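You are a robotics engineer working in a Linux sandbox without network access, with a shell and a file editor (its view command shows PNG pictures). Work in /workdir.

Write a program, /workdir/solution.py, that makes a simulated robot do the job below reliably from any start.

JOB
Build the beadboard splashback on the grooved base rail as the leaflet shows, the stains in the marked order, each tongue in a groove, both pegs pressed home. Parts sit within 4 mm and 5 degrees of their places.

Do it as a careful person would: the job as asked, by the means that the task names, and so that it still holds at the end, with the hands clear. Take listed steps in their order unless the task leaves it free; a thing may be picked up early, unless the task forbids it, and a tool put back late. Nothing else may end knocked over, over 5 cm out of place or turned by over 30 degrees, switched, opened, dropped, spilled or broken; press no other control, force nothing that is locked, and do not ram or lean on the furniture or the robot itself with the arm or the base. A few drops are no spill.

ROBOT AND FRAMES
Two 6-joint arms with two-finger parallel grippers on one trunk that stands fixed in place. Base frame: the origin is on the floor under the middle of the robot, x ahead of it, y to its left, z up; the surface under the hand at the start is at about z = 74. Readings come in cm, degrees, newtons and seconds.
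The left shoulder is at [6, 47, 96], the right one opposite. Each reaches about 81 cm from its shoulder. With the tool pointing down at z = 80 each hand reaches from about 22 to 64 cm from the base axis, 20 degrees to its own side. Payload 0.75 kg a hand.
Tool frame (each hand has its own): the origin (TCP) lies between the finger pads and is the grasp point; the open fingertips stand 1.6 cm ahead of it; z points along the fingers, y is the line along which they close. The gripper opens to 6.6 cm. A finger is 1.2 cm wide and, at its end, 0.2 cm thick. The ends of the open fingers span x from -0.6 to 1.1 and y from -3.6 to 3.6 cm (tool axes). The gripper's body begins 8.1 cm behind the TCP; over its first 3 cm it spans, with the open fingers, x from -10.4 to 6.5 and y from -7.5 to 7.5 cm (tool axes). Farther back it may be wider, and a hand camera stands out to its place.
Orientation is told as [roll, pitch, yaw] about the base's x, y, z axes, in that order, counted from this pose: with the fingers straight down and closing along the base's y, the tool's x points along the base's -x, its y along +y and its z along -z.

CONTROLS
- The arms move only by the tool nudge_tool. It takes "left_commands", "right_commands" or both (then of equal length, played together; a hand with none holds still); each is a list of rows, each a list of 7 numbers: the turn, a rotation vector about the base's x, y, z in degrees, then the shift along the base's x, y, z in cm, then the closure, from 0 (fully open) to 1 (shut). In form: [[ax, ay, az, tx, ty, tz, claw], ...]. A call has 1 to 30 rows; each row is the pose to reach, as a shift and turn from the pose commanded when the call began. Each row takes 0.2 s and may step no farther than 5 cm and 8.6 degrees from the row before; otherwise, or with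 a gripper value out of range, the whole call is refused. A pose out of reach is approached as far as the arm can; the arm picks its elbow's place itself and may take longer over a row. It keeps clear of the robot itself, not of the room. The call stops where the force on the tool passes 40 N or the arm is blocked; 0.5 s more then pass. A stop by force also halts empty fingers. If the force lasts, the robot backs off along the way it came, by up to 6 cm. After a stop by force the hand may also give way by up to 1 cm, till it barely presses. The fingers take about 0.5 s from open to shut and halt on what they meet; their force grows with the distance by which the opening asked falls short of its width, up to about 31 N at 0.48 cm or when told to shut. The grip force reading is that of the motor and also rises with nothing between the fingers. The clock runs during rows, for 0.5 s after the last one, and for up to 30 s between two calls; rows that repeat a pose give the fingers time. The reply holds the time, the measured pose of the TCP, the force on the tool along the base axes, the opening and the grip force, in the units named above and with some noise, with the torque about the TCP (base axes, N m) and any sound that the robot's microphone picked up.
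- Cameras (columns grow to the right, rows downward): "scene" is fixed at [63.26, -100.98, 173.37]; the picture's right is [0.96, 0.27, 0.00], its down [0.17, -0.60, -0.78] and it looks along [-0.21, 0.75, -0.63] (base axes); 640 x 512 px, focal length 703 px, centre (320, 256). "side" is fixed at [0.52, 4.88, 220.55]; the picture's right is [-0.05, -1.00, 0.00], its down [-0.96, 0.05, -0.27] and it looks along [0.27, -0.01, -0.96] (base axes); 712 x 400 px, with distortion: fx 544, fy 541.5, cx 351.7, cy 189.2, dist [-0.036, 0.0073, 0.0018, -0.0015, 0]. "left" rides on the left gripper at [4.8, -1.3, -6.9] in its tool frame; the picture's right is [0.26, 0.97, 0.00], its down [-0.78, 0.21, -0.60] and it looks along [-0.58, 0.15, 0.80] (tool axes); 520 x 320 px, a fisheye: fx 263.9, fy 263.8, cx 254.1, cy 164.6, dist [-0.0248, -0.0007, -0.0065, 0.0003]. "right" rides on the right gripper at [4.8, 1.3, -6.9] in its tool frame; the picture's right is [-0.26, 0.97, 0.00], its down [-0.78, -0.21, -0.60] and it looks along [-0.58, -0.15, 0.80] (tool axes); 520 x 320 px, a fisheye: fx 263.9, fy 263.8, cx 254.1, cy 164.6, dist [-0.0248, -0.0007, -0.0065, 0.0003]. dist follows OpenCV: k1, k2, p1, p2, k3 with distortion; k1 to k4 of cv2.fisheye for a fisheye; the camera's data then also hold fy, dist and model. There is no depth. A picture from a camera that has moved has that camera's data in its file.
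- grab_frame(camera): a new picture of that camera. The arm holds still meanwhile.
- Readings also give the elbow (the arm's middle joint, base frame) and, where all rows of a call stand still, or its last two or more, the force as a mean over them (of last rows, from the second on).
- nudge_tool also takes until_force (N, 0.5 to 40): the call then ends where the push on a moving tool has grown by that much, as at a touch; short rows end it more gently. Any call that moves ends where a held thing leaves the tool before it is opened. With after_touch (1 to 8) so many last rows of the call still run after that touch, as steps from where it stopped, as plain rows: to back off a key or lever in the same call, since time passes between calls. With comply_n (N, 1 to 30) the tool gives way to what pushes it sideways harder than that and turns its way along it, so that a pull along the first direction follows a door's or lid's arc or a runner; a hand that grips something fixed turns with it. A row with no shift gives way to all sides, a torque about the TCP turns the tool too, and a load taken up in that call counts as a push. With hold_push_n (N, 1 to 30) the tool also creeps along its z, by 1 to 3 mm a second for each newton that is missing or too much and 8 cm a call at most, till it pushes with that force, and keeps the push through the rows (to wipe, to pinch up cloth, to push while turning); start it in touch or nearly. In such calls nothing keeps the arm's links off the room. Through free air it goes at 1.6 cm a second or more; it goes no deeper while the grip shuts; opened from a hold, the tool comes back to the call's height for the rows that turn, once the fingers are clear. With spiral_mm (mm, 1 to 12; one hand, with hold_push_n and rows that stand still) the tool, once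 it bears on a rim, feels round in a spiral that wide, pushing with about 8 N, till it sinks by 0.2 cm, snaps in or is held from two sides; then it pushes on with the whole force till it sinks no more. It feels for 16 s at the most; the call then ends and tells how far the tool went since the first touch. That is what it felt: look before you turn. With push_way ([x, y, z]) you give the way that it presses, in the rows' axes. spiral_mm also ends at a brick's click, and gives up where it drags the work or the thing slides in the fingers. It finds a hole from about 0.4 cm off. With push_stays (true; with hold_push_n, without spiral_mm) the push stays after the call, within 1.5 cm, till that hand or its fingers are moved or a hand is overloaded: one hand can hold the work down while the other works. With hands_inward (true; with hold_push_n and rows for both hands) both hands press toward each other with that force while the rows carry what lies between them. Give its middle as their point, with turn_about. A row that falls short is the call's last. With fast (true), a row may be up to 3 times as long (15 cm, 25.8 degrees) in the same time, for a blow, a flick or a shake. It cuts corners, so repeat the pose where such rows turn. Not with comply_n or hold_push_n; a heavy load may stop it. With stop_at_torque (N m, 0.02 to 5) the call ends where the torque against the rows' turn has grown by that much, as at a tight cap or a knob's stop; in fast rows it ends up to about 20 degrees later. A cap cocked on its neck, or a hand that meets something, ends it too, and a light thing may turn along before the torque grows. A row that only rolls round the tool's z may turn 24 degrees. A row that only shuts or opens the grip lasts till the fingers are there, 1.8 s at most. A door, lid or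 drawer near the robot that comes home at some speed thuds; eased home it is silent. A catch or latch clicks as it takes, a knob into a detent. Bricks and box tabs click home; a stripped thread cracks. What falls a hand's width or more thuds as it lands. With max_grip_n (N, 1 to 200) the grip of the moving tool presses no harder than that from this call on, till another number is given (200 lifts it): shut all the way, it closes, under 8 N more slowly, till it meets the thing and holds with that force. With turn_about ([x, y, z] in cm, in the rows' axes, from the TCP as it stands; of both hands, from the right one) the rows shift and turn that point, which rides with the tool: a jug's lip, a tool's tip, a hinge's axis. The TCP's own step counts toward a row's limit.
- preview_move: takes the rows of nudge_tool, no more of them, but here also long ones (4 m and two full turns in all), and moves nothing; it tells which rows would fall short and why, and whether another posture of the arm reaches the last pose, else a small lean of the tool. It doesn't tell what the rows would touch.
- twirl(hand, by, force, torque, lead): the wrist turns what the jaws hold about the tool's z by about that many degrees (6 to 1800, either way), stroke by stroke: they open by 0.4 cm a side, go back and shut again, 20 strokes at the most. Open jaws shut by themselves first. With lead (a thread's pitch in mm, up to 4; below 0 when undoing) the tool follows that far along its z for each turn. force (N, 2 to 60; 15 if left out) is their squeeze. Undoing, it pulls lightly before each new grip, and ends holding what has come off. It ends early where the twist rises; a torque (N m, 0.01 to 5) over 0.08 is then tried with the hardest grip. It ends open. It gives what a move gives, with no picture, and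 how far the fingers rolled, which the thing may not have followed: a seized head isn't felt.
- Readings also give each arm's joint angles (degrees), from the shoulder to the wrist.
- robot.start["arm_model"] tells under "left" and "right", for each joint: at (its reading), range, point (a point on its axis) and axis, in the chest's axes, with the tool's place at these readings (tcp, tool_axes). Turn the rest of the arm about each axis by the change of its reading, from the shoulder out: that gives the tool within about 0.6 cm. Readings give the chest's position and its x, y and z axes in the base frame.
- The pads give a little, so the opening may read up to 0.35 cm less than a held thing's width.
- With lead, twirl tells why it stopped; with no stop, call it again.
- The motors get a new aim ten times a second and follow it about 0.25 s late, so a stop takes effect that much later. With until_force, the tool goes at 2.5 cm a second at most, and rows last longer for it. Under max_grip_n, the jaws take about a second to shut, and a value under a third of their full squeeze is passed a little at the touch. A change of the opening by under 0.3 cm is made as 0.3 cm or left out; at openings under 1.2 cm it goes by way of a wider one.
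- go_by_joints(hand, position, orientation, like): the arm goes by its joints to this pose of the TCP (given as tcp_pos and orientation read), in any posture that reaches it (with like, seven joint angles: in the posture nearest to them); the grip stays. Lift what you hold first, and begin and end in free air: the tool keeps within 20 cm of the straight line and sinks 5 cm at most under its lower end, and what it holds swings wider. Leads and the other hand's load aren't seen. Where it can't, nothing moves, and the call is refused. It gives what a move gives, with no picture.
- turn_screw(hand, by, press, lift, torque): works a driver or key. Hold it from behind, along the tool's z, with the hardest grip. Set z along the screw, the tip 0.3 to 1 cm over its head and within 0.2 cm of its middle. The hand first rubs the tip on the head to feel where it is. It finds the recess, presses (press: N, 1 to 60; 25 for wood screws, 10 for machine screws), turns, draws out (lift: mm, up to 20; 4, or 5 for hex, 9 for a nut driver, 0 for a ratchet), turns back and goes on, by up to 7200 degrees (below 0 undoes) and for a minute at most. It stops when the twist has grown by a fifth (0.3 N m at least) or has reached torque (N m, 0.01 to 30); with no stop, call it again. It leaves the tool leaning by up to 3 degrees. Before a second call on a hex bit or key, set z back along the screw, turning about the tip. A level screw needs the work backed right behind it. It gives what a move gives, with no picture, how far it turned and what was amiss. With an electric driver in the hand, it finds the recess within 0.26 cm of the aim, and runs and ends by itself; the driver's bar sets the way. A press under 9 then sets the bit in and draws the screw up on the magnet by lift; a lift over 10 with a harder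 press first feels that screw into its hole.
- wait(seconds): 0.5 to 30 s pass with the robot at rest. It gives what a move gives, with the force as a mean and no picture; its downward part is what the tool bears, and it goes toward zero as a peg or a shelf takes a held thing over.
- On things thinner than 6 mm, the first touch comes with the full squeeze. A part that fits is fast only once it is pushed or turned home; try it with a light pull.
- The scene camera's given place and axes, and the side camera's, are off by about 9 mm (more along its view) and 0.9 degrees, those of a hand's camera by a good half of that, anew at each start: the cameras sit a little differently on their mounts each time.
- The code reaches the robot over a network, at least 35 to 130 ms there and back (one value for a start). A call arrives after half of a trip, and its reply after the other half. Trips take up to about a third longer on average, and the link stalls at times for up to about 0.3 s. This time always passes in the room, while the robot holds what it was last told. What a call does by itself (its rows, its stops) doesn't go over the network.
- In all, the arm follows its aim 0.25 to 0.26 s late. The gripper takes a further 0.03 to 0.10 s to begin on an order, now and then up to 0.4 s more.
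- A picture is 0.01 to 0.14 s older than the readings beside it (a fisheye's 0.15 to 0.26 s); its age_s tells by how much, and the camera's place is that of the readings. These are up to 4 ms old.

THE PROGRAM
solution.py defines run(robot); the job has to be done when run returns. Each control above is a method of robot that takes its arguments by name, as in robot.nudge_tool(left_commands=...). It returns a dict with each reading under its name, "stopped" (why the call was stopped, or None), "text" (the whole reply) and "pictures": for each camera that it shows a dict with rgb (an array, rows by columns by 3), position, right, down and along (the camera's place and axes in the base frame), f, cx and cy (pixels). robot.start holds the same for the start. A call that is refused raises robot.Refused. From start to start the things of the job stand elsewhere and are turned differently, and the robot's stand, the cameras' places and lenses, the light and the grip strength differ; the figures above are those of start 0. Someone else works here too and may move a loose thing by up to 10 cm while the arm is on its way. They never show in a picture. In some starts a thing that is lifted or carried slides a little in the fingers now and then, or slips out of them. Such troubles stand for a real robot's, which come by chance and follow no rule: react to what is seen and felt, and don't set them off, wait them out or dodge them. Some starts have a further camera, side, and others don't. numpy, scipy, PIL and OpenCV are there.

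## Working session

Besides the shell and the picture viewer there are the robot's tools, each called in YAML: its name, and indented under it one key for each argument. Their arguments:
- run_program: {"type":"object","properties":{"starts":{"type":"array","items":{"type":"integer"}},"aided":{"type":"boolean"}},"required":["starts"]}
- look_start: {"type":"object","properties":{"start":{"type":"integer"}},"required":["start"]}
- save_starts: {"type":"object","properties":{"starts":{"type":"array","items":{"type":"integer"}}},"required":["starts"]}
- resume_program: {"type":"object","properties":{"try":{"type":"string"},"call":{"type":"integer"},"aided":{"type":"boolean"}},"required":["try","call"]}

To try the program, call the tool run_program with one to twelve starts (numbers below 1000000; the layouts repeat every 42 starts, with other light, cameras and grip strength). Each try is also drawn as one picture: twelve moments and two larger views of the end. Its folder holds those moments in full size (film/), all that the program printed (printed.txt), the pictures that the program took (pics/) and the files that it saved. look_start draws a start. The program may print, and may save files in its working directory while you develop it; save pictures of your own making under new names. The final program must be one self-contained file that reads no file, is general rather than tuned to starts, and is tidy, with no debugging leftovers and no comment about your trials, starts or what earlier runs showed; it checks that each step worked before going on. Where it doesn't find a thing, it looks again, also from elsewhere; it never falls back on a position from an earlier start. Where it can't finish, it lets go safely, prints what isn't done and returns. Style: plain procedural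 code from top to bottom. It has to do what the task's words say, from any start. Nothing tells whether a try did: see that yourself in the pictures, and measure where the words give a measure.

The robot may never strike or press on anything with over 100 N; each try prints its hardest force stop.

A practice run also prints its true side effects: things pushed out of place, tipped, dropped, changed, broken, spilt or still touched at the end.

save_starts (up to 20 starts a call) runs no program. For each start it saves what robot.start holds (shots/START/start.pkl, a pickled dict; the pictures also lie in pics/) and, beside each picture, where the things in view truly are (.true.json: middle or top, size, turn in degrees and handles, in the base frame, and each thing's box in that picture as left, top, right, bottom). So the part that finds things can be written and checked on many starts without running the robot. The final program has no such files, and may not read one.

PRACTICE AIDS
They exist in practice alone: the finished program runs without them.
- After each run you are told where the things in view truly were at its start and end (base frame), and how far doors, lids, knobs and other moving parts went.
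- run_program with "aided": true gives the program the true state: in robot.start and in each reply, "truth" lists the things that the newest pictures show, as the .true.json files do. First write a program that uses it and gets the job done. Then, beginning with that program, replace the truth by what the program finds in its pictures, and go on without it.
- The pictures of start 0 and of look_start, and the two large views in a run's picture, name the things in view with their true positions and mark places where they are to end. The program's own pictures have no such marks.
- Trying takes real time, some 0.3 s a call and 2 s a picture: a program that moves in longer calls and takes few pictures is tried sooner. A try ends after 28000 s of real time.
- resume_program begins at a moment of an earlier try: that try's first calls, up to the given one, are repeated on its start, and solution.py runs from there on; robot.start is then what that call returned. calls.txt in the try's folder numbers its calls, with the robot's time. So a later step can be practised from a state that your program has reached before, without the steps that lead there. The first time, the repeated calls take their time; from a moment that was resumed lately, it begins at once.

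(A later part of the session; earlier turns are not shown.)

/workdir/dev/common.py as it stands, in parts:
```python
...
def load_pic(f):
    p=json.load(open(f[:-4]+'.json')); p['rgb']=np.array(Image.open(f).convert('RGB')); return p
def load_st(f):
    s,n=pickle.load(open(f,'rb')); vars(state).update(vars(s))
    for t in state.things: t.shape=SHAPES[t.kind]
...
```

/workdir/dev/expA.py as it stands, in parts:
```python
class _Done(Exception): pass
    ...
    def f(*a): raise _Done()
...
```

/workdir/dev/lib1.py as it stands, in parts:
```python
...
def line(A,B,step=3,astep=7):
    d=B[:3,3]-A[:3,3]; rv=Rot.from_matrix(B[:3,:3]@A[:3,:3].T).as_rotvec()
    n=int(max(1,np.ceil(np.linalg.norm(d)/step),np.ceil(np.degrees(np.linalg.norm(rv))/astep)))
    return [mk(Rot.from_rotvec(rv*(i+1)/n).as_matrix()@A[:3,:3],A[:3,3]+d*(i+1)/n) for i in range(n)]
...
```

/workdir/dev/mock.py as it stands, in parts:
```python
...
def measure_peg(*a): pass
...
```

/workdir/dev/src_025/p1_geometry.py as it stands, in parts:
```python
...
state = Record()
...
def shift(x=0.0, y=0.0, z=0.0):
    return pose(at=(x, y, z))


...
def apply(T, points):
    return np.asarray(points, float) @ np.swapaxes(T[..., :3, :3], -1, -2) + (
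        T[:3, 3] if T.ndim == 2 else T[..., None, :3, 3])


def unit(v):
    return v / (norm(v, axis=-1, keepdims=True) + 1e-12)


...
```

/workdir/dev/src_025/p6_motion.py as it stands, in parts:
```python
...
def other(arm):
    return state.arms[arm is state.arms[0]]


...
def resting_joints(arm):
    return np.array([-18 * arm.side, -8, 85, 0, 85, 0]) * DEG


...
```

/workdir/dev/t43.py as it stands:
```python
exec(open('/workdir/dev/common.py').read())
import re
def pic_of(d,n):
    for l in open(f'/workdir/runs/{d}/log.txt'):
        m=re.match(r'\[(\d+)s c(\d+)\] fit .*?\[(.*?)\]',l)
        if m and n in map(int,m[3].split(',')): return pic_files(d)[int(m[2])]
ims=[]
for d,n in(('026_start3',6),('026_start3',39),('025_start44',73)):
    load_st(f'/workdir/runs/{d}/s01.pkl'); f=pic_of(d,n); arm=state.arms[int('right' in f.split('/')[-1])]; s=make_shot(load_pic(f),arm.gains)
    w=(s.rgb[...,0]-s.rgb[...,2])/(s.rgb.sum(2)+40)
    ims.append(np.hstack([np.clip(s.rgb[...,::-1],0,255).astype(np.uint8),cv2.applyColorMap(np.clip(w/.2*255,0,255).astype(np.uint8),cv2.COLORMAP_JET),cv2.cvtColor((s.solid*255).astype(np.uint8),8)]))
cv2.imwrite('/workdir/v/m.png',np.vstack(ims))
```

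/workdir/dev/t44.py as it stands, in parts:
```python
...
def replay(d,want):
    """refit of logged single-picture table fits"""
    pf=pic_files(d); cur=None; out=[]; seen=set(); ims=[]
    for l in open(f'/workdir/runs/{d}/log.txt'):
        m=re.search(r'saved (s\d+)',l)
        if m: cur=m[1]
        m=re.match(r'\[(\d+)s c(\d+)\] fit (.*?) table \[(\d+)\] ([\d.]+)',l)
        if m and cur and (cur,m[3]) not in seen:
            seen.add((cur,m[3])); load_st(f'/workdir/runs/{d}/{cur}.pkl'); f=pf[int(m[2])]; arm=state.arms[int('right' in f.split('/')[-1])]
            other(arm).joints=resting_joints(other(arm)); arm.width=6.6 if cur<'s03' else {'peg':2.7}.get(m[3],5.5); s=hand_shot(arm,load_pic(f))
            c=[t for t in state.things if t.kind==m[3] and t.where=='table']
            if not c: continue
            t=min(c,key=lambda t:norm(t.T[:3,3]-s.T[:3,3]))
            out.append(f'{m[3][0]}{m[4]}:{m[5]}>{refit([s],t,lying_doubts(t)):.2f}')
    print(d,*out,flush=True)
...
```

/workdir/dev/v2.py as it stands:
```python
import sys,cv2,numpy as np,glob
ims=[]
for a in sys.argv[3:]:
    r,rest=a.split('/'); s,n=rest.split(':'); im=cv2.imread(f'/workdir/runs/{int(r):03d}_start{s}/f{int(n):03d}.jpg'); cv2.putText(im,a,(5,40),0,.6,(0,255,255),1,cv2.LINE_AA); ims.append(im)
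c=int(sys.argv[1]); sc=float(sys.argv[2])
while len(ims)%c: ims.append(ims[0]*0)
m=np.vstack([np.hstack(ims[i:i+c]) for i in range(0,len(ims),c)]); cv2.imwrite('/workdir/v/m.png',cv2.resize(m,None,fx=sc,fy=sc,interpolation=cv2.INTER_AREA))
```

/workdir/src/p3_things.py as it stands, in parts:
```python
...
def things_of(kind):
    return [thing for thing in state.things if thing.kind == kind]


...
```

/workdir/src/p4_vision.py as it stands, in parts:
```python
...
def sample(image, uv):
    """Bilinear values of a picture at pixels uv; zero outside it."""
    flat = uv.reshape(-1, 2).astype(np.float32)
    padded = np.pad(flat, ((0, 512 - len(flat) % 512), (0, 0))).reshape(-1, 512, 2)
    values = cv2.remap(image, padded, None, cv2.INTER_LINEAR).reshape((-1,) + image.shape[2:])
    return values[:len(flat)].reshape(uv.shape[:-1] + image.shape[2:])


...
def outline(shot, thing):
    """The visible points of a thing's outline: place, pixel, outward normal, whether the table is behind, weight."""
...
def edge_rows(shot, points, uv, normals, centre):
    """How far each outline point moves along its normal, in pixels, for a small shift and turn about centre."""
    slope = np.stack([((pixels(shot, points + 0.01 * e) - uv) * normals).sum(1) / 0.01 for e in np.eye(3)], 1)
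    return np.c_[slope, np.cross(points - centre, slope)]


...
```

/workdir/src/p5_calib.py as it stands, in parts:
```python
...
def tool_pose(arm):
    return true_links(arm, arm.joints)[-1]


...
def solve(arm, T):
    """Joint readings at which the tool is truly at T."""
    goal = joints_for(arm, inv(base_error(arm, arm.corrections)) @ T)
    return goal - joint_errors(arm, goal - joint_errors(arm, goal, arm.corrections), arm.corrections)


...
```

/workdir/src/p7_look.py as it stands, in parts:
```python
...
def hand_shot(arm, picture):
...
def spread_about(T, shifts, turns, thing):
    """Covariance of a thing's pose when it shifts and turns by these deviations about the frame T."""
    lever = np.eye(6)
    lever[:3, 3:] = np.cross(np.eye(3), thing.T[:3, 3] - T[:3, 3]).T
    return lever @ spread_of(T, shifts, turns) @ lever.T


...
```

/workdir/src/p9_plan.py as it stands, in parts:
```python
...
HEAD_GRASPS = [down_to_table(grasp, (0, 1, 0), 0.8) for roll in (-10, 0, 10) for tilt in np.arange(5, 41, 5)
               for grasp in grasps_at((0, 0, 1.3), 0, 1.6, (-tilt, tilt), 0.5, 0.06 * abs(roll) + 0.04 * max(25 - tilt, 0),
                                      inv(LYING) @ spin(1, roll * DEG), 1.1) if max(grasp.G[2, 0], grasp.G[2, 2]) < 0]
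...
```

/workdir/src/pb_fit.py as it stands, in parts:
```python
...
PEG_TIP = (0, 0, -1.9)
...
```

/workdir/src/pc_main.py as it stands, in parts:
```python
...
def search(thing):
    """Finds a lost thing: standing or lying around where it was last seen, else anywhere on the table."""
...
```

View /workdir/v/m.png

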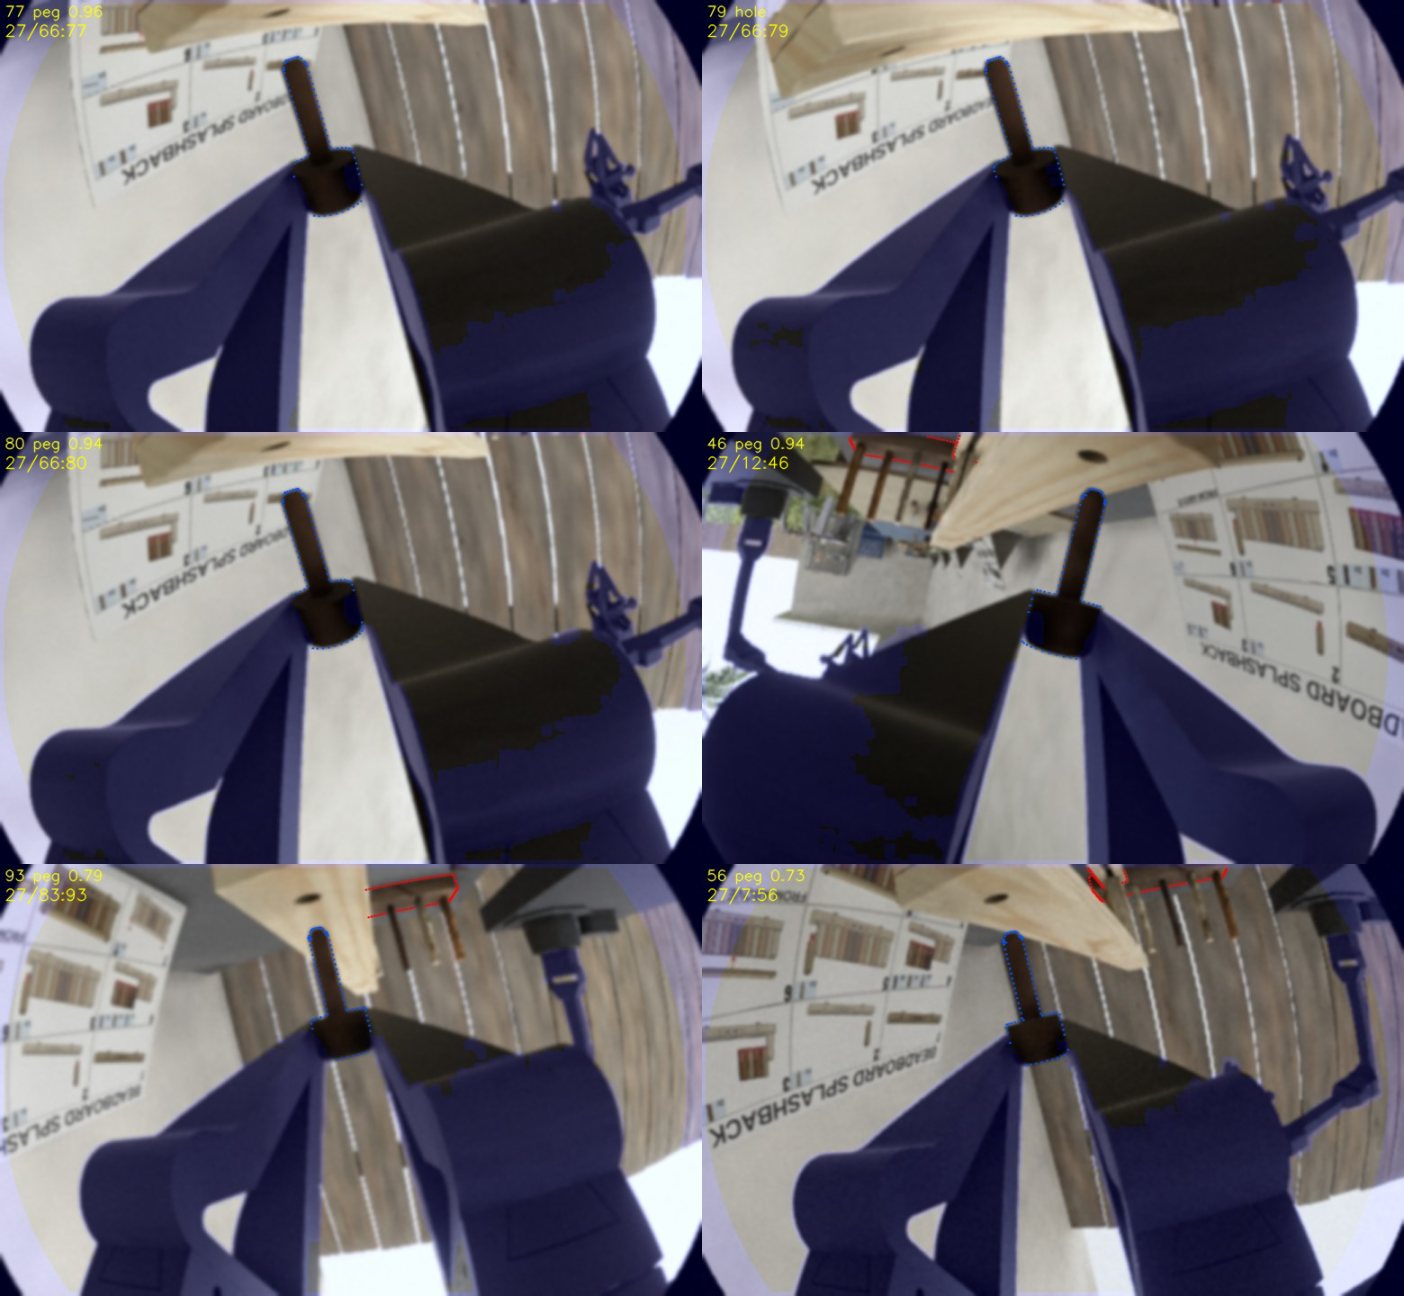

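```bash
cd /workdir; cat > dev/t47.py <<'EOF'
exec(open('/workdir/dev/t43.py').read().split('ims=[]')[0])
import os
def last_state(d,n):
    cur=None
    for l in open(f'/workdir/runs/{d}/log.txt'):
        m=re.search(r'saved (s\d+)',l)
        if m: cur=m[1]
        if f'[{n}]' in l and 'fit' in l: return cur
for s,n,need in((66,77,.35),(66,96,.35),(83,93,.25),(83,166,.35),(83,71,.2),(7,49,'?'),(7,93,0),(12,46,.15),(83,64,.15),(83,86,0),(3,63,0),(5,56,0),(66,69,0)):
    d=f'027_start{s}'; load_st(f'/workdir/runs/{d}/{last_state(d,n)}.pkl'); f=pic_of(d,n); arm=state.arms[int('right' in f.split('/')[-1])]
    other(arm).joints=resting_joints(other(arm)); arm.width=1.45; p=load_pic(f); peg=arm_for and things_of('peg')[arm.side<0]
    g=min(HEAD_GRASPS,key=lambda g:g.cost+abs(g.G[2,2]+.42)); arm.held=peg; peg.where='hand'; arm.grip=inv(g.G); sh=hand_shot(arm,p); measure_peg(arm,sh); measure_peg(arm,sh)
    P,uv,nn,plain,w=outline(sh,peg); rows=edge_rows(sh,P,uv,nn,peg.T[:3,3]); off=np.arange(-3,3.01,.25); line=uv[:,None]+off[None,:,None]*nn[:,None]; o=[]
    ray=unit(peg.T[:3,3]-sh.T[:3,3]); tool=tool_pose(arm)
    for gam in(1,2.2):
        im=cv2.GaussianBlur((p['rgb'].astype(np.float32).mean(2)/255)**gam,(0,0),.6); pr=sample(im,line); gr=abs(np.gradient(pr,axis=1)); gr=cv2.GaussianBlur(gr,(0,0),1.5,sigmaY=.01)
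        e=off[gr.argmax(1)]; ok=(abs(e)<2)&(abs(sample(sh.features[...,0],line[:,-1])-sample(sh.features[...,0],line[:,0]))>25)
        pri=inv(spread_about(tool@shift(z=1),(.5,.08,.5),(1.5,5,1),peg))
        for nu in(0,1):
            A=np.c_[rows,np.ones(len(rows))*nu][ok]*np.sqrt(w[ok])[:,None]/.5; H=A.T@A+np.eye(7)*1e-3; H[:6,:6]+=pri; x=np.linalg.solve(H,A.T@(e[ok]*np.sqrt(w[ok])/.5))
            tip=x[:3]+np.cross(x[3:6],peg.T[:3,:3]@np.array(PEG_TIP)); o.append(f'{tip@unit(ray*(1,1,0)):5.2f}'+(f'({x[6]:5.2f})' if nu else ''))
    print(s,n,arm.name[0],'need',need,'|',*o,'head in tool',apply(arm.grip,[0,0,1.3]))
EOF
python3 dev/t47.py; sed -n '/895s/,/1009s/p' runs/027_start7/log.txt | cut -c1-150 | tail -22
```

```text
66 77 r need 0.35 | -0.01  0.15( 0.55) -0.13  0.15( 0.94) head in tool [ 0.52 -0.08  0.7 ]
66 96 r need 0.35 |  0.05  0.19( 0.49) -0.12  0.17( 0.99) head in tool [ 0.53 -0.08  0.81]
83 93 r need 0.25 |  0.02  0.01(-0.02) -0.19  0.02( 0.63) head in tool [ 0.31 -0.02  1.2 ]
83 166 r need 0.35 | -0.06  0.19( 0.82) -0.19  0.22( 1.37) head in tool [ 0.46 -0.01  0.65]
83 71 r need 0.2 |  0.07  0.12( 0.18) -0.15  0.06( 0.67) head in tool [ 0.55 -0.02  1.18]
7 49 r need ? | -0.03  0.01( 0.15) -0.14  0.02( 0.49) head in tool [ 0.51 -0.06  1.1 ]
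7 93 r need 0 |  0.05  0.19( 0.32) -0.12  0.16( 0.63) head in tool [ 0.66 -0.09  0.91]
12 46 l need 0.15 |  0.00  0.12( 0.64) -0.11  0.09( 1.06) head in tool [0.66 0.1  0.67]
83 64 l need 0.15 |  0.01  0.11( 0.44) -0.10  0.12( 0.88) head in tool [0.47 0.02 1.29]
83 86 l need 0 | -0.02  0.10( 0.47) -0.16  0.11( 1.01) head in tool [0.48 0.03 1.13]
3 63 l need 0 |  0.05  0.14( 0.50)  0.01  0.14( 0.67) head in tool [0.55 0.04 0.76]
5 56 l need 0 |  0.03  0.15( 0.58) -0.06  0.16( 1.04) head in tool [0.44 0.1  0.79]
66 69 l need 0 |  0.01  0.12( 0.45) -0.11  0.14( 0.92) head in tool [0.56 0.06 1.04]
[895s c544] > park_peg peg@[ 39.5 -14.6  38.8]
[895s c544] > lay_down peg@[ 39.5 -14.6  38.8] . . .
[895s c544]   !! lay_down Setback the peg cannot be brought in as it is held ['lay_down:1966', 'fetch:1561']
[895s c544] > recover
[895s c544] > start_peg peg@[ 39.5 -14.6  38.8] right
[901s c546] fit peg hand [111] 0.96 L59 [ 0.    0.04 -0.02 -0.29  0.05 -0.26]
[906s c550]   hole [-0.01 -0.08  0.06] [112, 113]
[914s c556]   steady [-0.05 -0.01 -0.01] aim [ 0.06 -0.16  0.02] tilt 0.027832511644909207
[915s c557]   follow False [ 0.02  0.13  1.12  0.03 -0.58  0.02] [-0.3  0.4  6.8]
[915s c558]   truth (array([23.55, -0.33, 21.7 ]), 145.0, 2)
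[917s c560] fit peg hand [114] 1.00 L55 [ 0.    0.04  0.01 -0.42  0.04 -0.21]
[924s c566]   steady [ 0.01  0.01 -0.06] aim [ 0.11 -0.11 -0.03] tilt 0.2797653546548726
[926s c568]   follow True [-0.05  0.09  0.29  0.24 -0.34  0.14] [-0.9  0.3  5. ]
[926s c569]   truth (array([23.55, -0.03, 20.8 ]), 145.0, 1)
[926s c569]   !! start_peg _Done  ['start_peg:1901', 'f:2488']
[926s c570] TRIAL right [23.96  0.18 20.82] (array([23.55, -0.03, 20.8 ]), 145.0, 1)
[929s c572] fit peg hand [115] 0.94 L59 [ 0.01  0.   -0.    0.35 -0.13 -0.15]
[934s c573] STOP stopped in row 15 (right hand): the held thing left the tool; the commanded pose is now the measured one
[934s c573] > recover
[937s c575] > search peg@[ 39.6 -14.6  38.7]
[952s c582] find peg@[ 39.6 -14.6  38.7] False [116]
[1009s c610] find peg@[ 39.6 -14.6  38.7] False [117]
```

```bash
cd /workdir; sed -n '/> stand_post grooved/,$p' runs/027_start48/log.txt | cut -c1-150 | head -30; python3 dev/v2.py 3 0.62 27/48:35 27/48:36 27/48:37 27/48:38 27/48:39 27/48:41
```

```text
[293s c129] > stand_post grooved post@[ 19.2 -24.1   1.3] 1
[301s c130] > pick_up left grooved post@[ 19.2 -24.1   1.3] .
[311s c134] fit grooved post table [34] 0.87 L72 [ 0.03 -0.01 -0.07 -0.   -0.08 -0.  ]
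[316s c137]   shut [0.03 0.04 0.09 0.17 0.   0.13] [3.51]
[318s c138] > hand_over left . .
[322s c140] fit grooved post hand [35] 0.60 L37 [ 0.02  0.01  0.22  0.73 -0.24  0.23]
[322s c140] fit grooved post hand [36] 0.64 L47 [ 0.04 -0.6  -0.13  7.15 -0.49  0.11]
[322s c140] fit grooved post hand [37] 0.80 L49 [ 0.04 -0.57 -0.37  7.13 -0.64  0.1 ]
[328s c143] fit grooved post hand [38] 0.47 L34 [ 0.03  0.02  0.11 -0.18  0.43 -0.19]
[328s c143] fit grooved post hand [39] 0.56 L34 [ 0.03  0.04  0.16 -0.05  0.38 -0.19]
[328s c143] fit grooved post hand [40] 0.56 L32 [-0.    0.19  3.51 -4.11 -0.54  0.42]
[336s c148]   !! hand_over Setback the fingers missed the grooved post ['hand_over:1541', 'close_on:1469']
[336s c148] > recover
[340s c149] > stand_post grooved post@[ -6.7 -10.   35.4] 1
[340s c149] > hand_over left . .
[342s c151] fit grooved post hand [41] 0.29 L35 [ 0.01  0.18  0.1   1.11  0.37 -0.3 ]
[342s c151] fit grooved post hand [42] 0.42 L52 [ 0.01 -2.21 -0.02  5.43  0.17 -0.28]
[342s c151] fit grooved post hand [43] 0.72 L49 [ 0.03 -3.81  1.66 14.95  0.13 -0.57]
[348s c153] fit grooved post hand [44] 0.45 L38 [ 0.09 -0.09  0.06  0.29  0.34  0.46]
[348s c153] fit grooved post hand [45] 0.29 L45 [ 0.01  1.26  0.36 -7.96  0.02  0.03]
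[348s c153] fit grooved post hand [46] 0.28 L44 [ 0.02  0.65 -1.23 -6.05  0.33 -0.13]
[356s c158]   !! hand_over Setback the fingers missed the grooved post ['hand_over:1541', 'close_on:1469']
[356s c158] > recover
[356s c158] > set_aside grooved post@[ -3.9 -10.2  33.1]
[356s c158] > lay_down grooved post@[ -3.9 -10.2  33.1] . .
[356s c158]   !! lay_down Setback the grooved post cannot be brought in as it is held ['lay_down:1966', 'fetch:1561']
[356s c158] > recover
[365s c159] > stand_post grooved post@[ -3.8 -10.3  33.3] 1
[365s c159] > hand_over left . .
[368s c161] fit grooved post hand [47] 0.48 L38 [-0.02 -0.12  0.06  0.27  0.21 -0.47]
```

View /workdir/v/m.png

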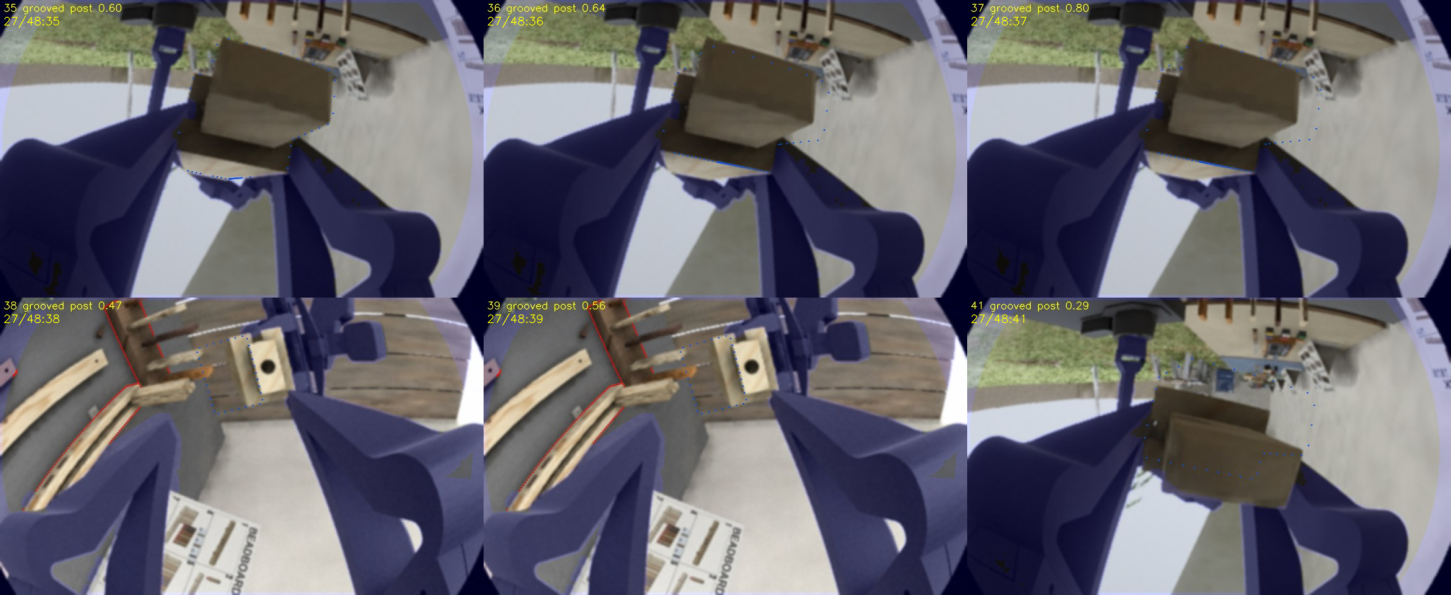

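```bash
cd /workdir; wc -l src/*.py; ls dev; ls runs | tail -30; cat dev/mk.sh dev/full.py
```

```text
    85 src/p1_geometry.py
    95 src/p2_arms.py
    98 src/p3_things.py
   226 src/p4_vision.py
   154 src/p5_calib.py
   233 src/p6_motion.py
   137 src/p7_look.py
   199 src/p8_find.py
   173 src/p9_plan.py
   172 src/pa_handle.py
   541 src/pb_fit.py
   205 src/pc_main.py
  2318 total
ba1.py
ba1_init.pkl
ba2.pkl
ba2.py
cal.pkl
common.py
ed.py
exp1.py
exp10.py
exp11.py
exp2.py
exp3.py
exp4.py
exp5.py
exp6.py
exp7.py
exp8.py
exp9.py
expA.py
fing.pkl
fing.py
full.py
hooks.py
kin0.py
lag.pkl
lib0.py
lib1.py
mk.sh
mock.py
mockall.sh
pegshots.pkl
res.py
sheet.py
src_025
t1.py
t10.py
t11.py
t12.py
t13.py
t14.py
t15.py
t16.py
t17.py
t18.py
t19.py
t2.py
t20.py
t21.py
t22.py
t23.py
t24.py
t25.py
t26.py
t27.py
t28.py
t29.py
t3.py
t30.py
t31.py
t32.py
t33.py
t34.py
t35.py
t36.py
t37.py
t38.py
t39.py
t4.py
t40.py
t41.py
t42.py
t43.py
t44.py
t45.py
t46.py
t47.py
t5.py
t6.py
t7.py
t8.py
t9.py
trk0.py
v.py
v2.py
vis0.py
x.py
021_start0
021_start3
022_start0
023_start3
023_start43
023_start48
023_start52
024_start48
025_start44
025_start50
025_start59
025_start66
025_start67
025_start74
025_start83
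025_start94
026_start12
026_start3
026_start48
026_start5
026_start66
026_start7
026_start83
027_start12
027_start3
027_start48
027_start5
027_start66
027_start7
027_start83
#!/bin/bash
cd /workdir; cat src/p*.py dev/hooks.py "$@" > solution.py; python3 -m py_compile solution.py
import traceback as _tb
def _d(x):
    if hasattr(x,'kind'): return f'{x.kind}{"/"+x.stain if getattr(x,"stain",None) else ""}@{apply(inv(state.fixture.T),x.T[:3,3]).round(1)}'
    if hasattr(x,'shoulder'): return x.name
    if isinstance(x,list) and x and hasattr(x[0],'shoulder'): return '+'.join(a.name for a in x)
    return x if np.isscalar(x) else '.'
def logged(name):
    f=globals()[name]
    def g(*a,**k):
        say('>',name,*[_d(x) for x in a])
        try: return f(*a,**k)
        except Exception as e:
            if not getattr(e,'told',0): e.told=1; DEV.bad=getattr(DEV,'bad',[])+[f'{DEV.t:.0f}s {e}']; say('  !!',name,type(e).__name__,e,[f'{x.name}:{x.lineno}' for x in _tb.extract_tb(e.__traceback__)[1:]])
            raise
    g.__name__=name; globals()[name]=g
for _n in 'build free_hands stand_post set_board put_cap set_peg park_cap park_post park_peg sweep_peg rack_again search recover hand_over pick_up press_down push_board take_peg start_peg settle_groove settle_tongue lay_down set_aside put_down take_cap'.split(): logged(_n)
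_att=attempt
DEV.depth=0; DEV.step=0
def attempt(action,thing,*d):
    if DEV.depth==0: DEV.step+=1; save_state(f's{DEV.step:02d}')
    DEV.depth+=1
    try: return _att(action,thing,*d)
    finally: DEV.depth-=1
_stock=take_stock
def take_stock():
    m=_stock(); say('marks',m); say('things',*[_d(t)+':'+t.where for t in state.things]); state.marks=m; return m
_insp=inspect
def inspect(t,g,s):
    r=_insp(t,g,s); say('inspect',t.kind,np.array(r)); return r
_ttf=turn_to_fit
def turn_to_fit(*a): r=_ttf(*a); say('turned',r); return r
_ig=is_gone
def is_gone(s,t):
    r=_ig(s,t)
    if r: say('GONE',_d(t),dump(s,[t],'gone'))
    return r
_fot=find_on_table
def find_on_table(s,t):
    q=DEV.quiet; DEV.quiet=True; r=_fot(s,t); DEV.quiet=q; say('find',_d(t),r,[dump(x,[t],'found') for x in nearest_shots(s,t,1)]); return r
_gs=groove_shade
def groove_shade(s,t,side):
    r=_gs(s,t,side); say('groove',side,r,dump(s,[t],'groove')); return r
_sf=set_fingers
def set_fingers(arms,o):
    e=[gap(tool_pose(a),aimed_pose(a))*D6 for a in arms]; ch=arms[0].opening!=o; _sf(arms,o)
    if o==0 and ch and arms[0].width>.05: say('  shut',*e,[a.width for a in arms])
_fr=find_route
def find_route(arm,goal):
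    p=_fr(arm,goal)
    if p is None: say('  no route',arm.name,arm.joints/DEG,goal/DEG,free_way(arm,np.array([arm.joints,goal])))
    else:
        c=free_way(arm,p)
        if c.min()<.4: say('  tight',arm.name,len(p),c[:12],c[-4:])
    return p
_fo=follow
def follow(arms,way,*a):
    r=_fo(arms,way,*a); say('  follow',r,*[gap(tool_pose(a)@a.grip,way[0])*D6 for a in arms],arms[0].wrench[:3]); return r
_fh=find_hole
def find_hole(s,n):
    r=_fh(s,n); say('  hole',apply(inv(n),r),[dump(x,[state.fixture,holders()[0].held],'hole') for x in s]); return r
_cu=come_up
def come_up(arm,T,way,*a):
    r=_cu(arm,T,way,*a); DEV.press=(T,way); say('  come_up',arm.name,f'{r:.2f}',arm.wrench[:3]); return r
_gl=glide
def glide(arms,paths,pace=3.5,touching=False):
    r=_gl(arms,paths,pace,touching)
    if __import__('sys')._getframe(1).f_code.co_name=='press_down': say('  press',gap(tool_pose(arms[0]),DEV.press[0])*D6,arms[0].wrench[:3])
    return r
_ri=rub_in
def rub_in(arm,T,way,*a):
    _ri(arm,T,way,*a); say('  rub',gap(tool_pose(arm),T)[:3]@way,-arm.wrench[:3]@way)
_sa=steady_at
def steady_at(arm,T):
    r=_sa(arm,T); say('  steady',apply(arm.held.T,PEG_TIP)-apply(T,PEG_TIP),'aim',(r-T)[:3,3],'tilt',off_place(arm.held.T,T)[2]); return r
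_pu=pick_up
def pick_up(arms,thing,grasps):
    if thing.kind=='peg':
        g=grasps[0]; c,x=g.G[:3,1],g.G[:3,0]
        say('  peggrasp',round(np.degrees(np.arctan2(abs(c[2]),abs(c[0])))),round(np.degrees(np.arcsin(abs(c[1])))),round(np.degrees(np.arcsin(x[1]))))
    _pu(arms,thing,grasps)
_run=run
def run(robot):
    t0=time.process_time()
    try: _run(Spy(robot))
    finally: say('end cpu',time.process_time()-t0,'rss',__import__('resource').getrusage(0).ru_maxrss//1024); print(str(getattr(DEV,'bad',[]))[:500])
```

```bash
cd /workdir; cat src/p1_geometry.py src/p2_arms.py src/p3_things.py
```

```text
"""Builds the beadboard splashback with two arms. Lengths are in cm, angles in radians."""
import time
from types import SimpleNamespace as Record

import cv2
import numpy as np
from numpy.linalg import inv, norm
from scipy.optimize import linear_sum_assignment
from scipy.spatial.transform import Rotation

DEG = np.pi / 180
TABLE = 74.0
UP = np.array([0.0, 0.0, 1.0])

state = Record()


class GiveUp(Exception):
    """Raised with the reason why the job cannot be finished."""


# ---------------------------------------------------------------- poses

def pose(turn=None, at=(0, 0, 0)):
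    T = np.eye(4)
    T[:3, 3] = at
    if turn is not None:
        T[:3, :3] = turn
    return T


def shift(x=0.0, y=0.0, z=0.0):
    return pose(at=(x, y, z))


def spin(axis, angle):
    """Turn about a coordinate axis; takes an array of angles too."""
    angle = np.asarray(angle, float)
    T = np.broadcast_to(np.eye(4), angle.shape + (4, 4)).copy()
    i, j = (axis + 1) % 3, (axis + 2) % 3
    T[..., i, i] = T[..., j, j] = np.cos(angle)
    T[..., j, i] = np.sin(angle)
    T[..., i, j] = -T[..., j, i]
    return T


def twist(v):
    """Pose from a shift and a rotation vector."""
    return pose(Rotation.from_rotvec(v[3:]).as_matrix(), v[:3])


def untwist(T):
    return np.r_[T[:3, 3], Rotation.from_matrix(T[:3, :3]).as_rotvec()]


def gap(A, B):
    """Shift and rotation vector from pose B to pose A, in the base's axes."""
    return np.r_[A[:3, 3] - B[:3, 3], Rotation.from_matrix(A[:3, :3] @ B[:3, :3].T).as_rotvec()]


def nudged(T, v):
    """Pose T shifted and turned about its own origin, in the base's axes."""
    return pose(Rotation.from_rotvec(v[3:]).as_matrix() @ T[:3, :3], T[:3, 3] + v[:3])


def apply(T, points):
    return np.asarray(points, float) @ np.swapaxes(T[..., :3, :3], -1, -2) + (
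        T[:3, 3] if T.ndim == 2 else T[..., None, :3, 3])


def unit(v):
    return v / (norm(v, axis=-1, keepdims=True) + 1e-12)


def grid(*axes):
    return np.stack(np.meshgrid(*axes, indexing="ij"), -1).reshape(-1, len(axes)).astype(float)


def between(A, B, step=1.0, turn=4 * DEG):
    """Poses on the straight line from A to B, both included."""
    v = gap(B, A)
    n = int(max(1, np.ceil(norm(v[:3]) / step), np.ceil(norm(v[3:]) / turn)))
    return np.array([nudged(A, v * k / n) for k in range(n + 1)])


# ---------------------------------------------------------------- arms

REAL_JOINTS = [0, 1, 3, 4, 5, 6]
JOINT_LOW = np.array([-120, -70, 24, -160, 14, -168]) * DEG
JOINT_HIGH = np.array([120, 68, 165, 160, 118, 168]) * DEG
SAG = np.array([0, -0.15, -0.17, -0.55, -0.45, 0])
FRICTION = np.array([0.25, 0.2, 0.45, 0.12, 0.12, 0.28])
STIFFNESS = np.array([43, 265, 227, 78, 37, 10.4]) * 100
OPENING = 6.6


def make_arm(start, name):
    model = start["arm_model"][name]
    points = np.array(model["point"]) + start["chest position"]
    side = 1 if name == "left" else -1
    upper = points[3] - points[1]
    arm = Record(name=name, side=side, shoulder=points[1], signs=np.array([-side, 1, 1, -side, 1, -side]),
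                 upper=norm(upper), fore=norm(points[5] - points[3]),
                 crank=np.arctan2(norm(upper[:2]), upper[2]) - model["at"][1] * DEG,
                 hand=norm(np.add(model["tcp"], start["chest position"]) - points[5]),
                 opening=OPENING, held=None, grip=None, slack=np.zeros(6), failed_at=[])
    take_reading(arm, start)
    arm.aim, arm.command = arm.joints, arm.joints + lag(arm, arm.joints, arm.slack)
    return arm


def take_reading(arm, reply):
    turn = Rotation.from_euler("xyz", reply[arm.name + "_orientation"], degrees=True).as_matrix()
    rough = np.array(reply[arm.name + "_joint angles"])[REAL_JOINTS] * DEG * arm.signs
    tool = pose(turn @ np.diag([-1.0, 1.0, -1.0]), reply[arm.name + "_tcp_pos"])
    J = jacobian(arm, rough)
    weights = np.r_[1, 1, 1, 20, 20, 20][:, None] ** 2
    arm.joints = rough + np.linalg.solve(J.T @ (weights * J) + 20 * np.eye(6),
                                         J.T @ (weights[:, 0] * gap(tool, links(arm, rough)[-1])))
    arm.width = reply[arm.name + "_width"]
    arm.wrench = np.r_[reply[arm.name + "_contact_force"], np.multiply(reply[arm.name + "_moment"], 100)]


def links(arm, u):
    """Frames at the six joints and the tool, for joint angles u (an array of them too)."""
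    waist = shift(*arm.shoulder) @ spin(2, u[..., 0])
    upper = waist @ spin(1, u[..., 1])
    fore = upper @ shift(arm.upper * np.sin(arm.crank), 0, arm.upper * np.cos(arm.crank)) @ spin(1, u[..., 2])
    roll = fore @ shift(z=arm.fore) @ spin(2, u[..., 3])
    wrist = roll @ spin(1, u[..., 4])
    flange = wrist @ spin(2, u[..., 5])
    return waist, upper, fore, roll, wrist, flange, flange @ shift(z=arm.hand)


def jacobian(arm, u):
    frames = links(arm, u)
    axes = np.stack([F[..., :3, k] for F, k in zip(frames, (2, 1, 1, 2, 1, 2))], -2)
    origins = np.stack([F[..., :3, 3] for F in frames[:6]], -2)
    return np.swapaxes(np.concatenate([np.cross(axes, frames[6][..., None, :3, 3] - origins), axes], -1), -1, -2)


def joints_for(arm, T):
    """Joint angles that put the tool at T (an array of poses too); NaN where there are none."""
    w = T[..., :3, 3] - arm.hand * T[..., :3, 2] - arm.shoulder
    cosine = ((w ** 2).sum(-1) - arm.upper ** 2 - arm.fore ** 2) / (2 * arm.upper * arm.fore)
    bend = np.arccos(np.where(abs(cosine) < 1, cosine, np.nan))
    waist = np.arctan2(w[..., 1], w[..., 0])
    lift = (np.arctan2(norm(w[..., :2], axis=-1), w[..., 2]) - arm.crank
            - np.arctan2(arm.fore * np.sin(bend), arm.upper + arm.fore * np.cos(bend)))
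    elbow = bend + arm.crank
    W = np.swapaxes(spin(2, waist) @ spin(1, lift + elbow), -1, -2) @ T
    return np.stack([waist, lift, elbow, np.arctan2(W[..., 1, 2], W[..., 0, 2]),
                     np.arccos(np.clip(W[..., 2, 2], -1, 1)), np.arctan2(W[..., 2, 1], -W[..., 2, 0])], -1)


def strain(u):
    """Near zero in the middle of the joints' ranges, growing toward their ends, infinite beyond them."""
    spare = np.nan_to_num(np.minimum(u - JOINT_LOW, JOINT_HIGH - u), nan=-1)
    return np.where(spare.min(-1) > 0, np.exp(-abs(spare) / (10 * DEG)).sum(-1), np.inf)


def gravity_torque(arm, u, load=0.0):
    """Torque of the arm's weight about each joint, in N m."""
    frames = links(arm, u)
    masses = ((1, (2, 0, 20), 0.8), (2, (0, 0, 17), 0.73), (4, (0, 0, 4), 0.12),
              (5, (-1.5, 0, 10), 0.65), (6, (0, 0, 0), load))
    torque = np.zeros(u.shape)
    for link, centre, mass in masses:
        at = frames[link][..., :3, :3] @ np.array(centre, float) + frames[link][..., :3, 3]
        for j, k in list(enumerate((2, 1, 1, 2, 1, 2)))[:link + 1]:
            torque[..., j] -= 0.0981 * mass * np.cross(frames[j][..., :3, k], at - frames[j][..., :3, 3])[..., 2]
    return torque


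def lag(arm, u, slack):
    """How far the command must lead the joints; slack (-1 to 1) tells which way each joint last moved."""
    torque = gravity_torque(arm, u)
    return (SAG * torque + slack * (FRICTION + [0, 0.075, 0, 0, 0, 0] * abs(torque))) * DEG


# ---------------------------------------------------------------- things
# The panel's frame: origin under the middle of the rail, x the way the panel grows (left to right),
# y away from the robot, z up. A part's own frame lies like the panel's when the part is in its place.

RAIL_TOP = 4.3
SLOT_FLOOR = 2.6
CAP_TOP = 19.8
POST_X = 23.9
POST_Z = 9.75
PITCH = 4.4
BOARD_COUNT = 10
RACK_SLOTS = [(x + 2.4 * (i % 2), -19.7 + 5.6 * i) for x in (-36.5, 34.5) for i in range(5)]


def rectangle(x0, x1, y0, y1):
    return [(x0, y0), (x1, y0), (x1, y1), (x0, y1)]


def circle(radius):
    return [(radius * np.cos(a), radius * np.sin(a)) for a in np.arange(16) * np.pi / 8]


def make_shape(prisms, boxes, spacing=0.35):
    """Samples along the edges of upright prisms (point, direction, two face normals), and solid boxes.

    A prism is its profile, its lowest and highest z, and the size of its lower end as a share of the profile's.
    """
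    samples = []
    for profile, low, high, taper in prisms:
        bottom, top = (np.c_[size * np.array(profile), np.full(len(profile), z)] for size, z in ((taper, low), (1, high)))
        sides = np.roll(top, -1, 0) - top
        normals = unit(np.cross(sides, top - bottom))
        for k, side in enumerate(sides):
            edges = [(bottom[k], taper * side, normals[k], -UP), (top[k], side, normals[k], UP)]
            if np.cross(sides[k - 1], side)[2] > 0:
                edges.append((bottom[k], top[k] - bottom[k], normals[k - 1], normals[k]))
            for start, run, first, second in edges:
                n = max(1, round(norm(run) / spacing))
                samples += [(start + run * (i + 0.5) / n, run / n, first, second) for i in range(n)]
    boxes = np.array(boxes, float).reshape(-1, 3, 2).transpose(0, 2, 1)
    skin = [grid(*[np.linspace(a, b, 2 + int((b - a) / 1.1)) for a, b in box.T]) for box in boxes]
    return Record(samples=np.array(samples), boxes=boxes, skin=np.concatenate(skin))


def block_shape(boxes, spacing=0.35):
    return make_shape([(rectangle(*b[:4]), b[4], b[5], 1) for b in boxes], boxes, spacing)


POST_BOXES = [(-1.8, 1.8, -1.3, 1.3, -5.35, 7.85), (-1.22, 1.22, -0.55, 0.55, -8.85, -5.35),
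              (-1.2, 1.2, -0.6, 0.6, 7.85, 8.85)]
BOARD_HALF = [(-1.9, -0.24), (-2.4, -0.24), (-2.4, -0.6), (1.5, -0.6), (1.95, -0.38), (1.95, -0.2), (2.4, -0.19)]
SHAPES = {
    "fixture": block_shape([(-26.5, 26.5, -2.2, 2.2, 0, RAIL_TOP), (-39.9, -30.7, -21.7, 4.7, 0, 3),
                            (31.1, 40.3, -21.7, 4.7, 0, 3), (-4.2, 4.2, -22.4, -19.6, 0, 2.8)], 0.6),
    "board": make_shape([(BOARD_HALF + [(x, -y) for x, y in BOARD_HALF[::-1]], -8, 8, 1)],
                        [(-2.4, 1.6, -0.6, 0.6, -8, 8), (1.6, 2.4, -0.19, 0.19, -8, 8)]),
    "tongued post": block_shape(POST_BOXES + [(1.8, 2.2, -0.19, 0.19, -5.35, 7.85)]),
    "grooved post": block_shape(POST_BOXES),
    "cap": block_shape([(-26.5, 26.5, -1.8, 1.8, -1.1, 1.1)], 0.5),
    "leaflet": block_shape([(-21, 21, 0, 0.4, 0, 30.4)], 0.8),
    "panel": block_shape([(-26.5, 26.5, -1.8, 1.8, 0, CAP_TOP)], 5),
    "peg": make_shape([(circle(0.8), 0.7, 1.9, 1), (circle(0.28), -1.7, 0.7, 1), (circle(0.28), -1.9, -1.7, 0.6)],
                      [(-0.56, 0.56, -0.56, 0.56, 0.7, 1.9), (-0.19, 0.19, -0.19, 0.19, -1.85, 0.7)], 0.15),
}


def add_thing(kind, T, where):
    """Enters a thing in the picture of the world; where is "fixed", "rack", "table", "hand", "panel" or "lost"."""
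    thing = Record(kind=kind, shape=SHAPES[kind], T=T, where=where, stain=None, stayed=False)
    state.things.append(thing)
    return thing


def obstacles(*but):
    return [thing for thing in state.things if thing.where != "lost" and not any(thing is exempt for exempt in but)]


def lost_things():
    return [thing for thing in state.things if thing.where == "lost"]


def things_of(kind):
    return [thing for thing in state.things if thing.kind == kind]


def in_panel(x, y=0.0, z=0.0):
    return state.fixture.T @ shift(x, y, z)


def free_slots():
    slots = [in_panel(x, y, 8.5) for x, y in RACK_SLOTS]
    return [T for T in slots if not any(t.where == "rack" and norm((t.T - T)[:3, 3]) < 2 for t in state.things)]


def board_x(index):
    return 1.8 - POST_X + 2.4 + PITCH * index
```

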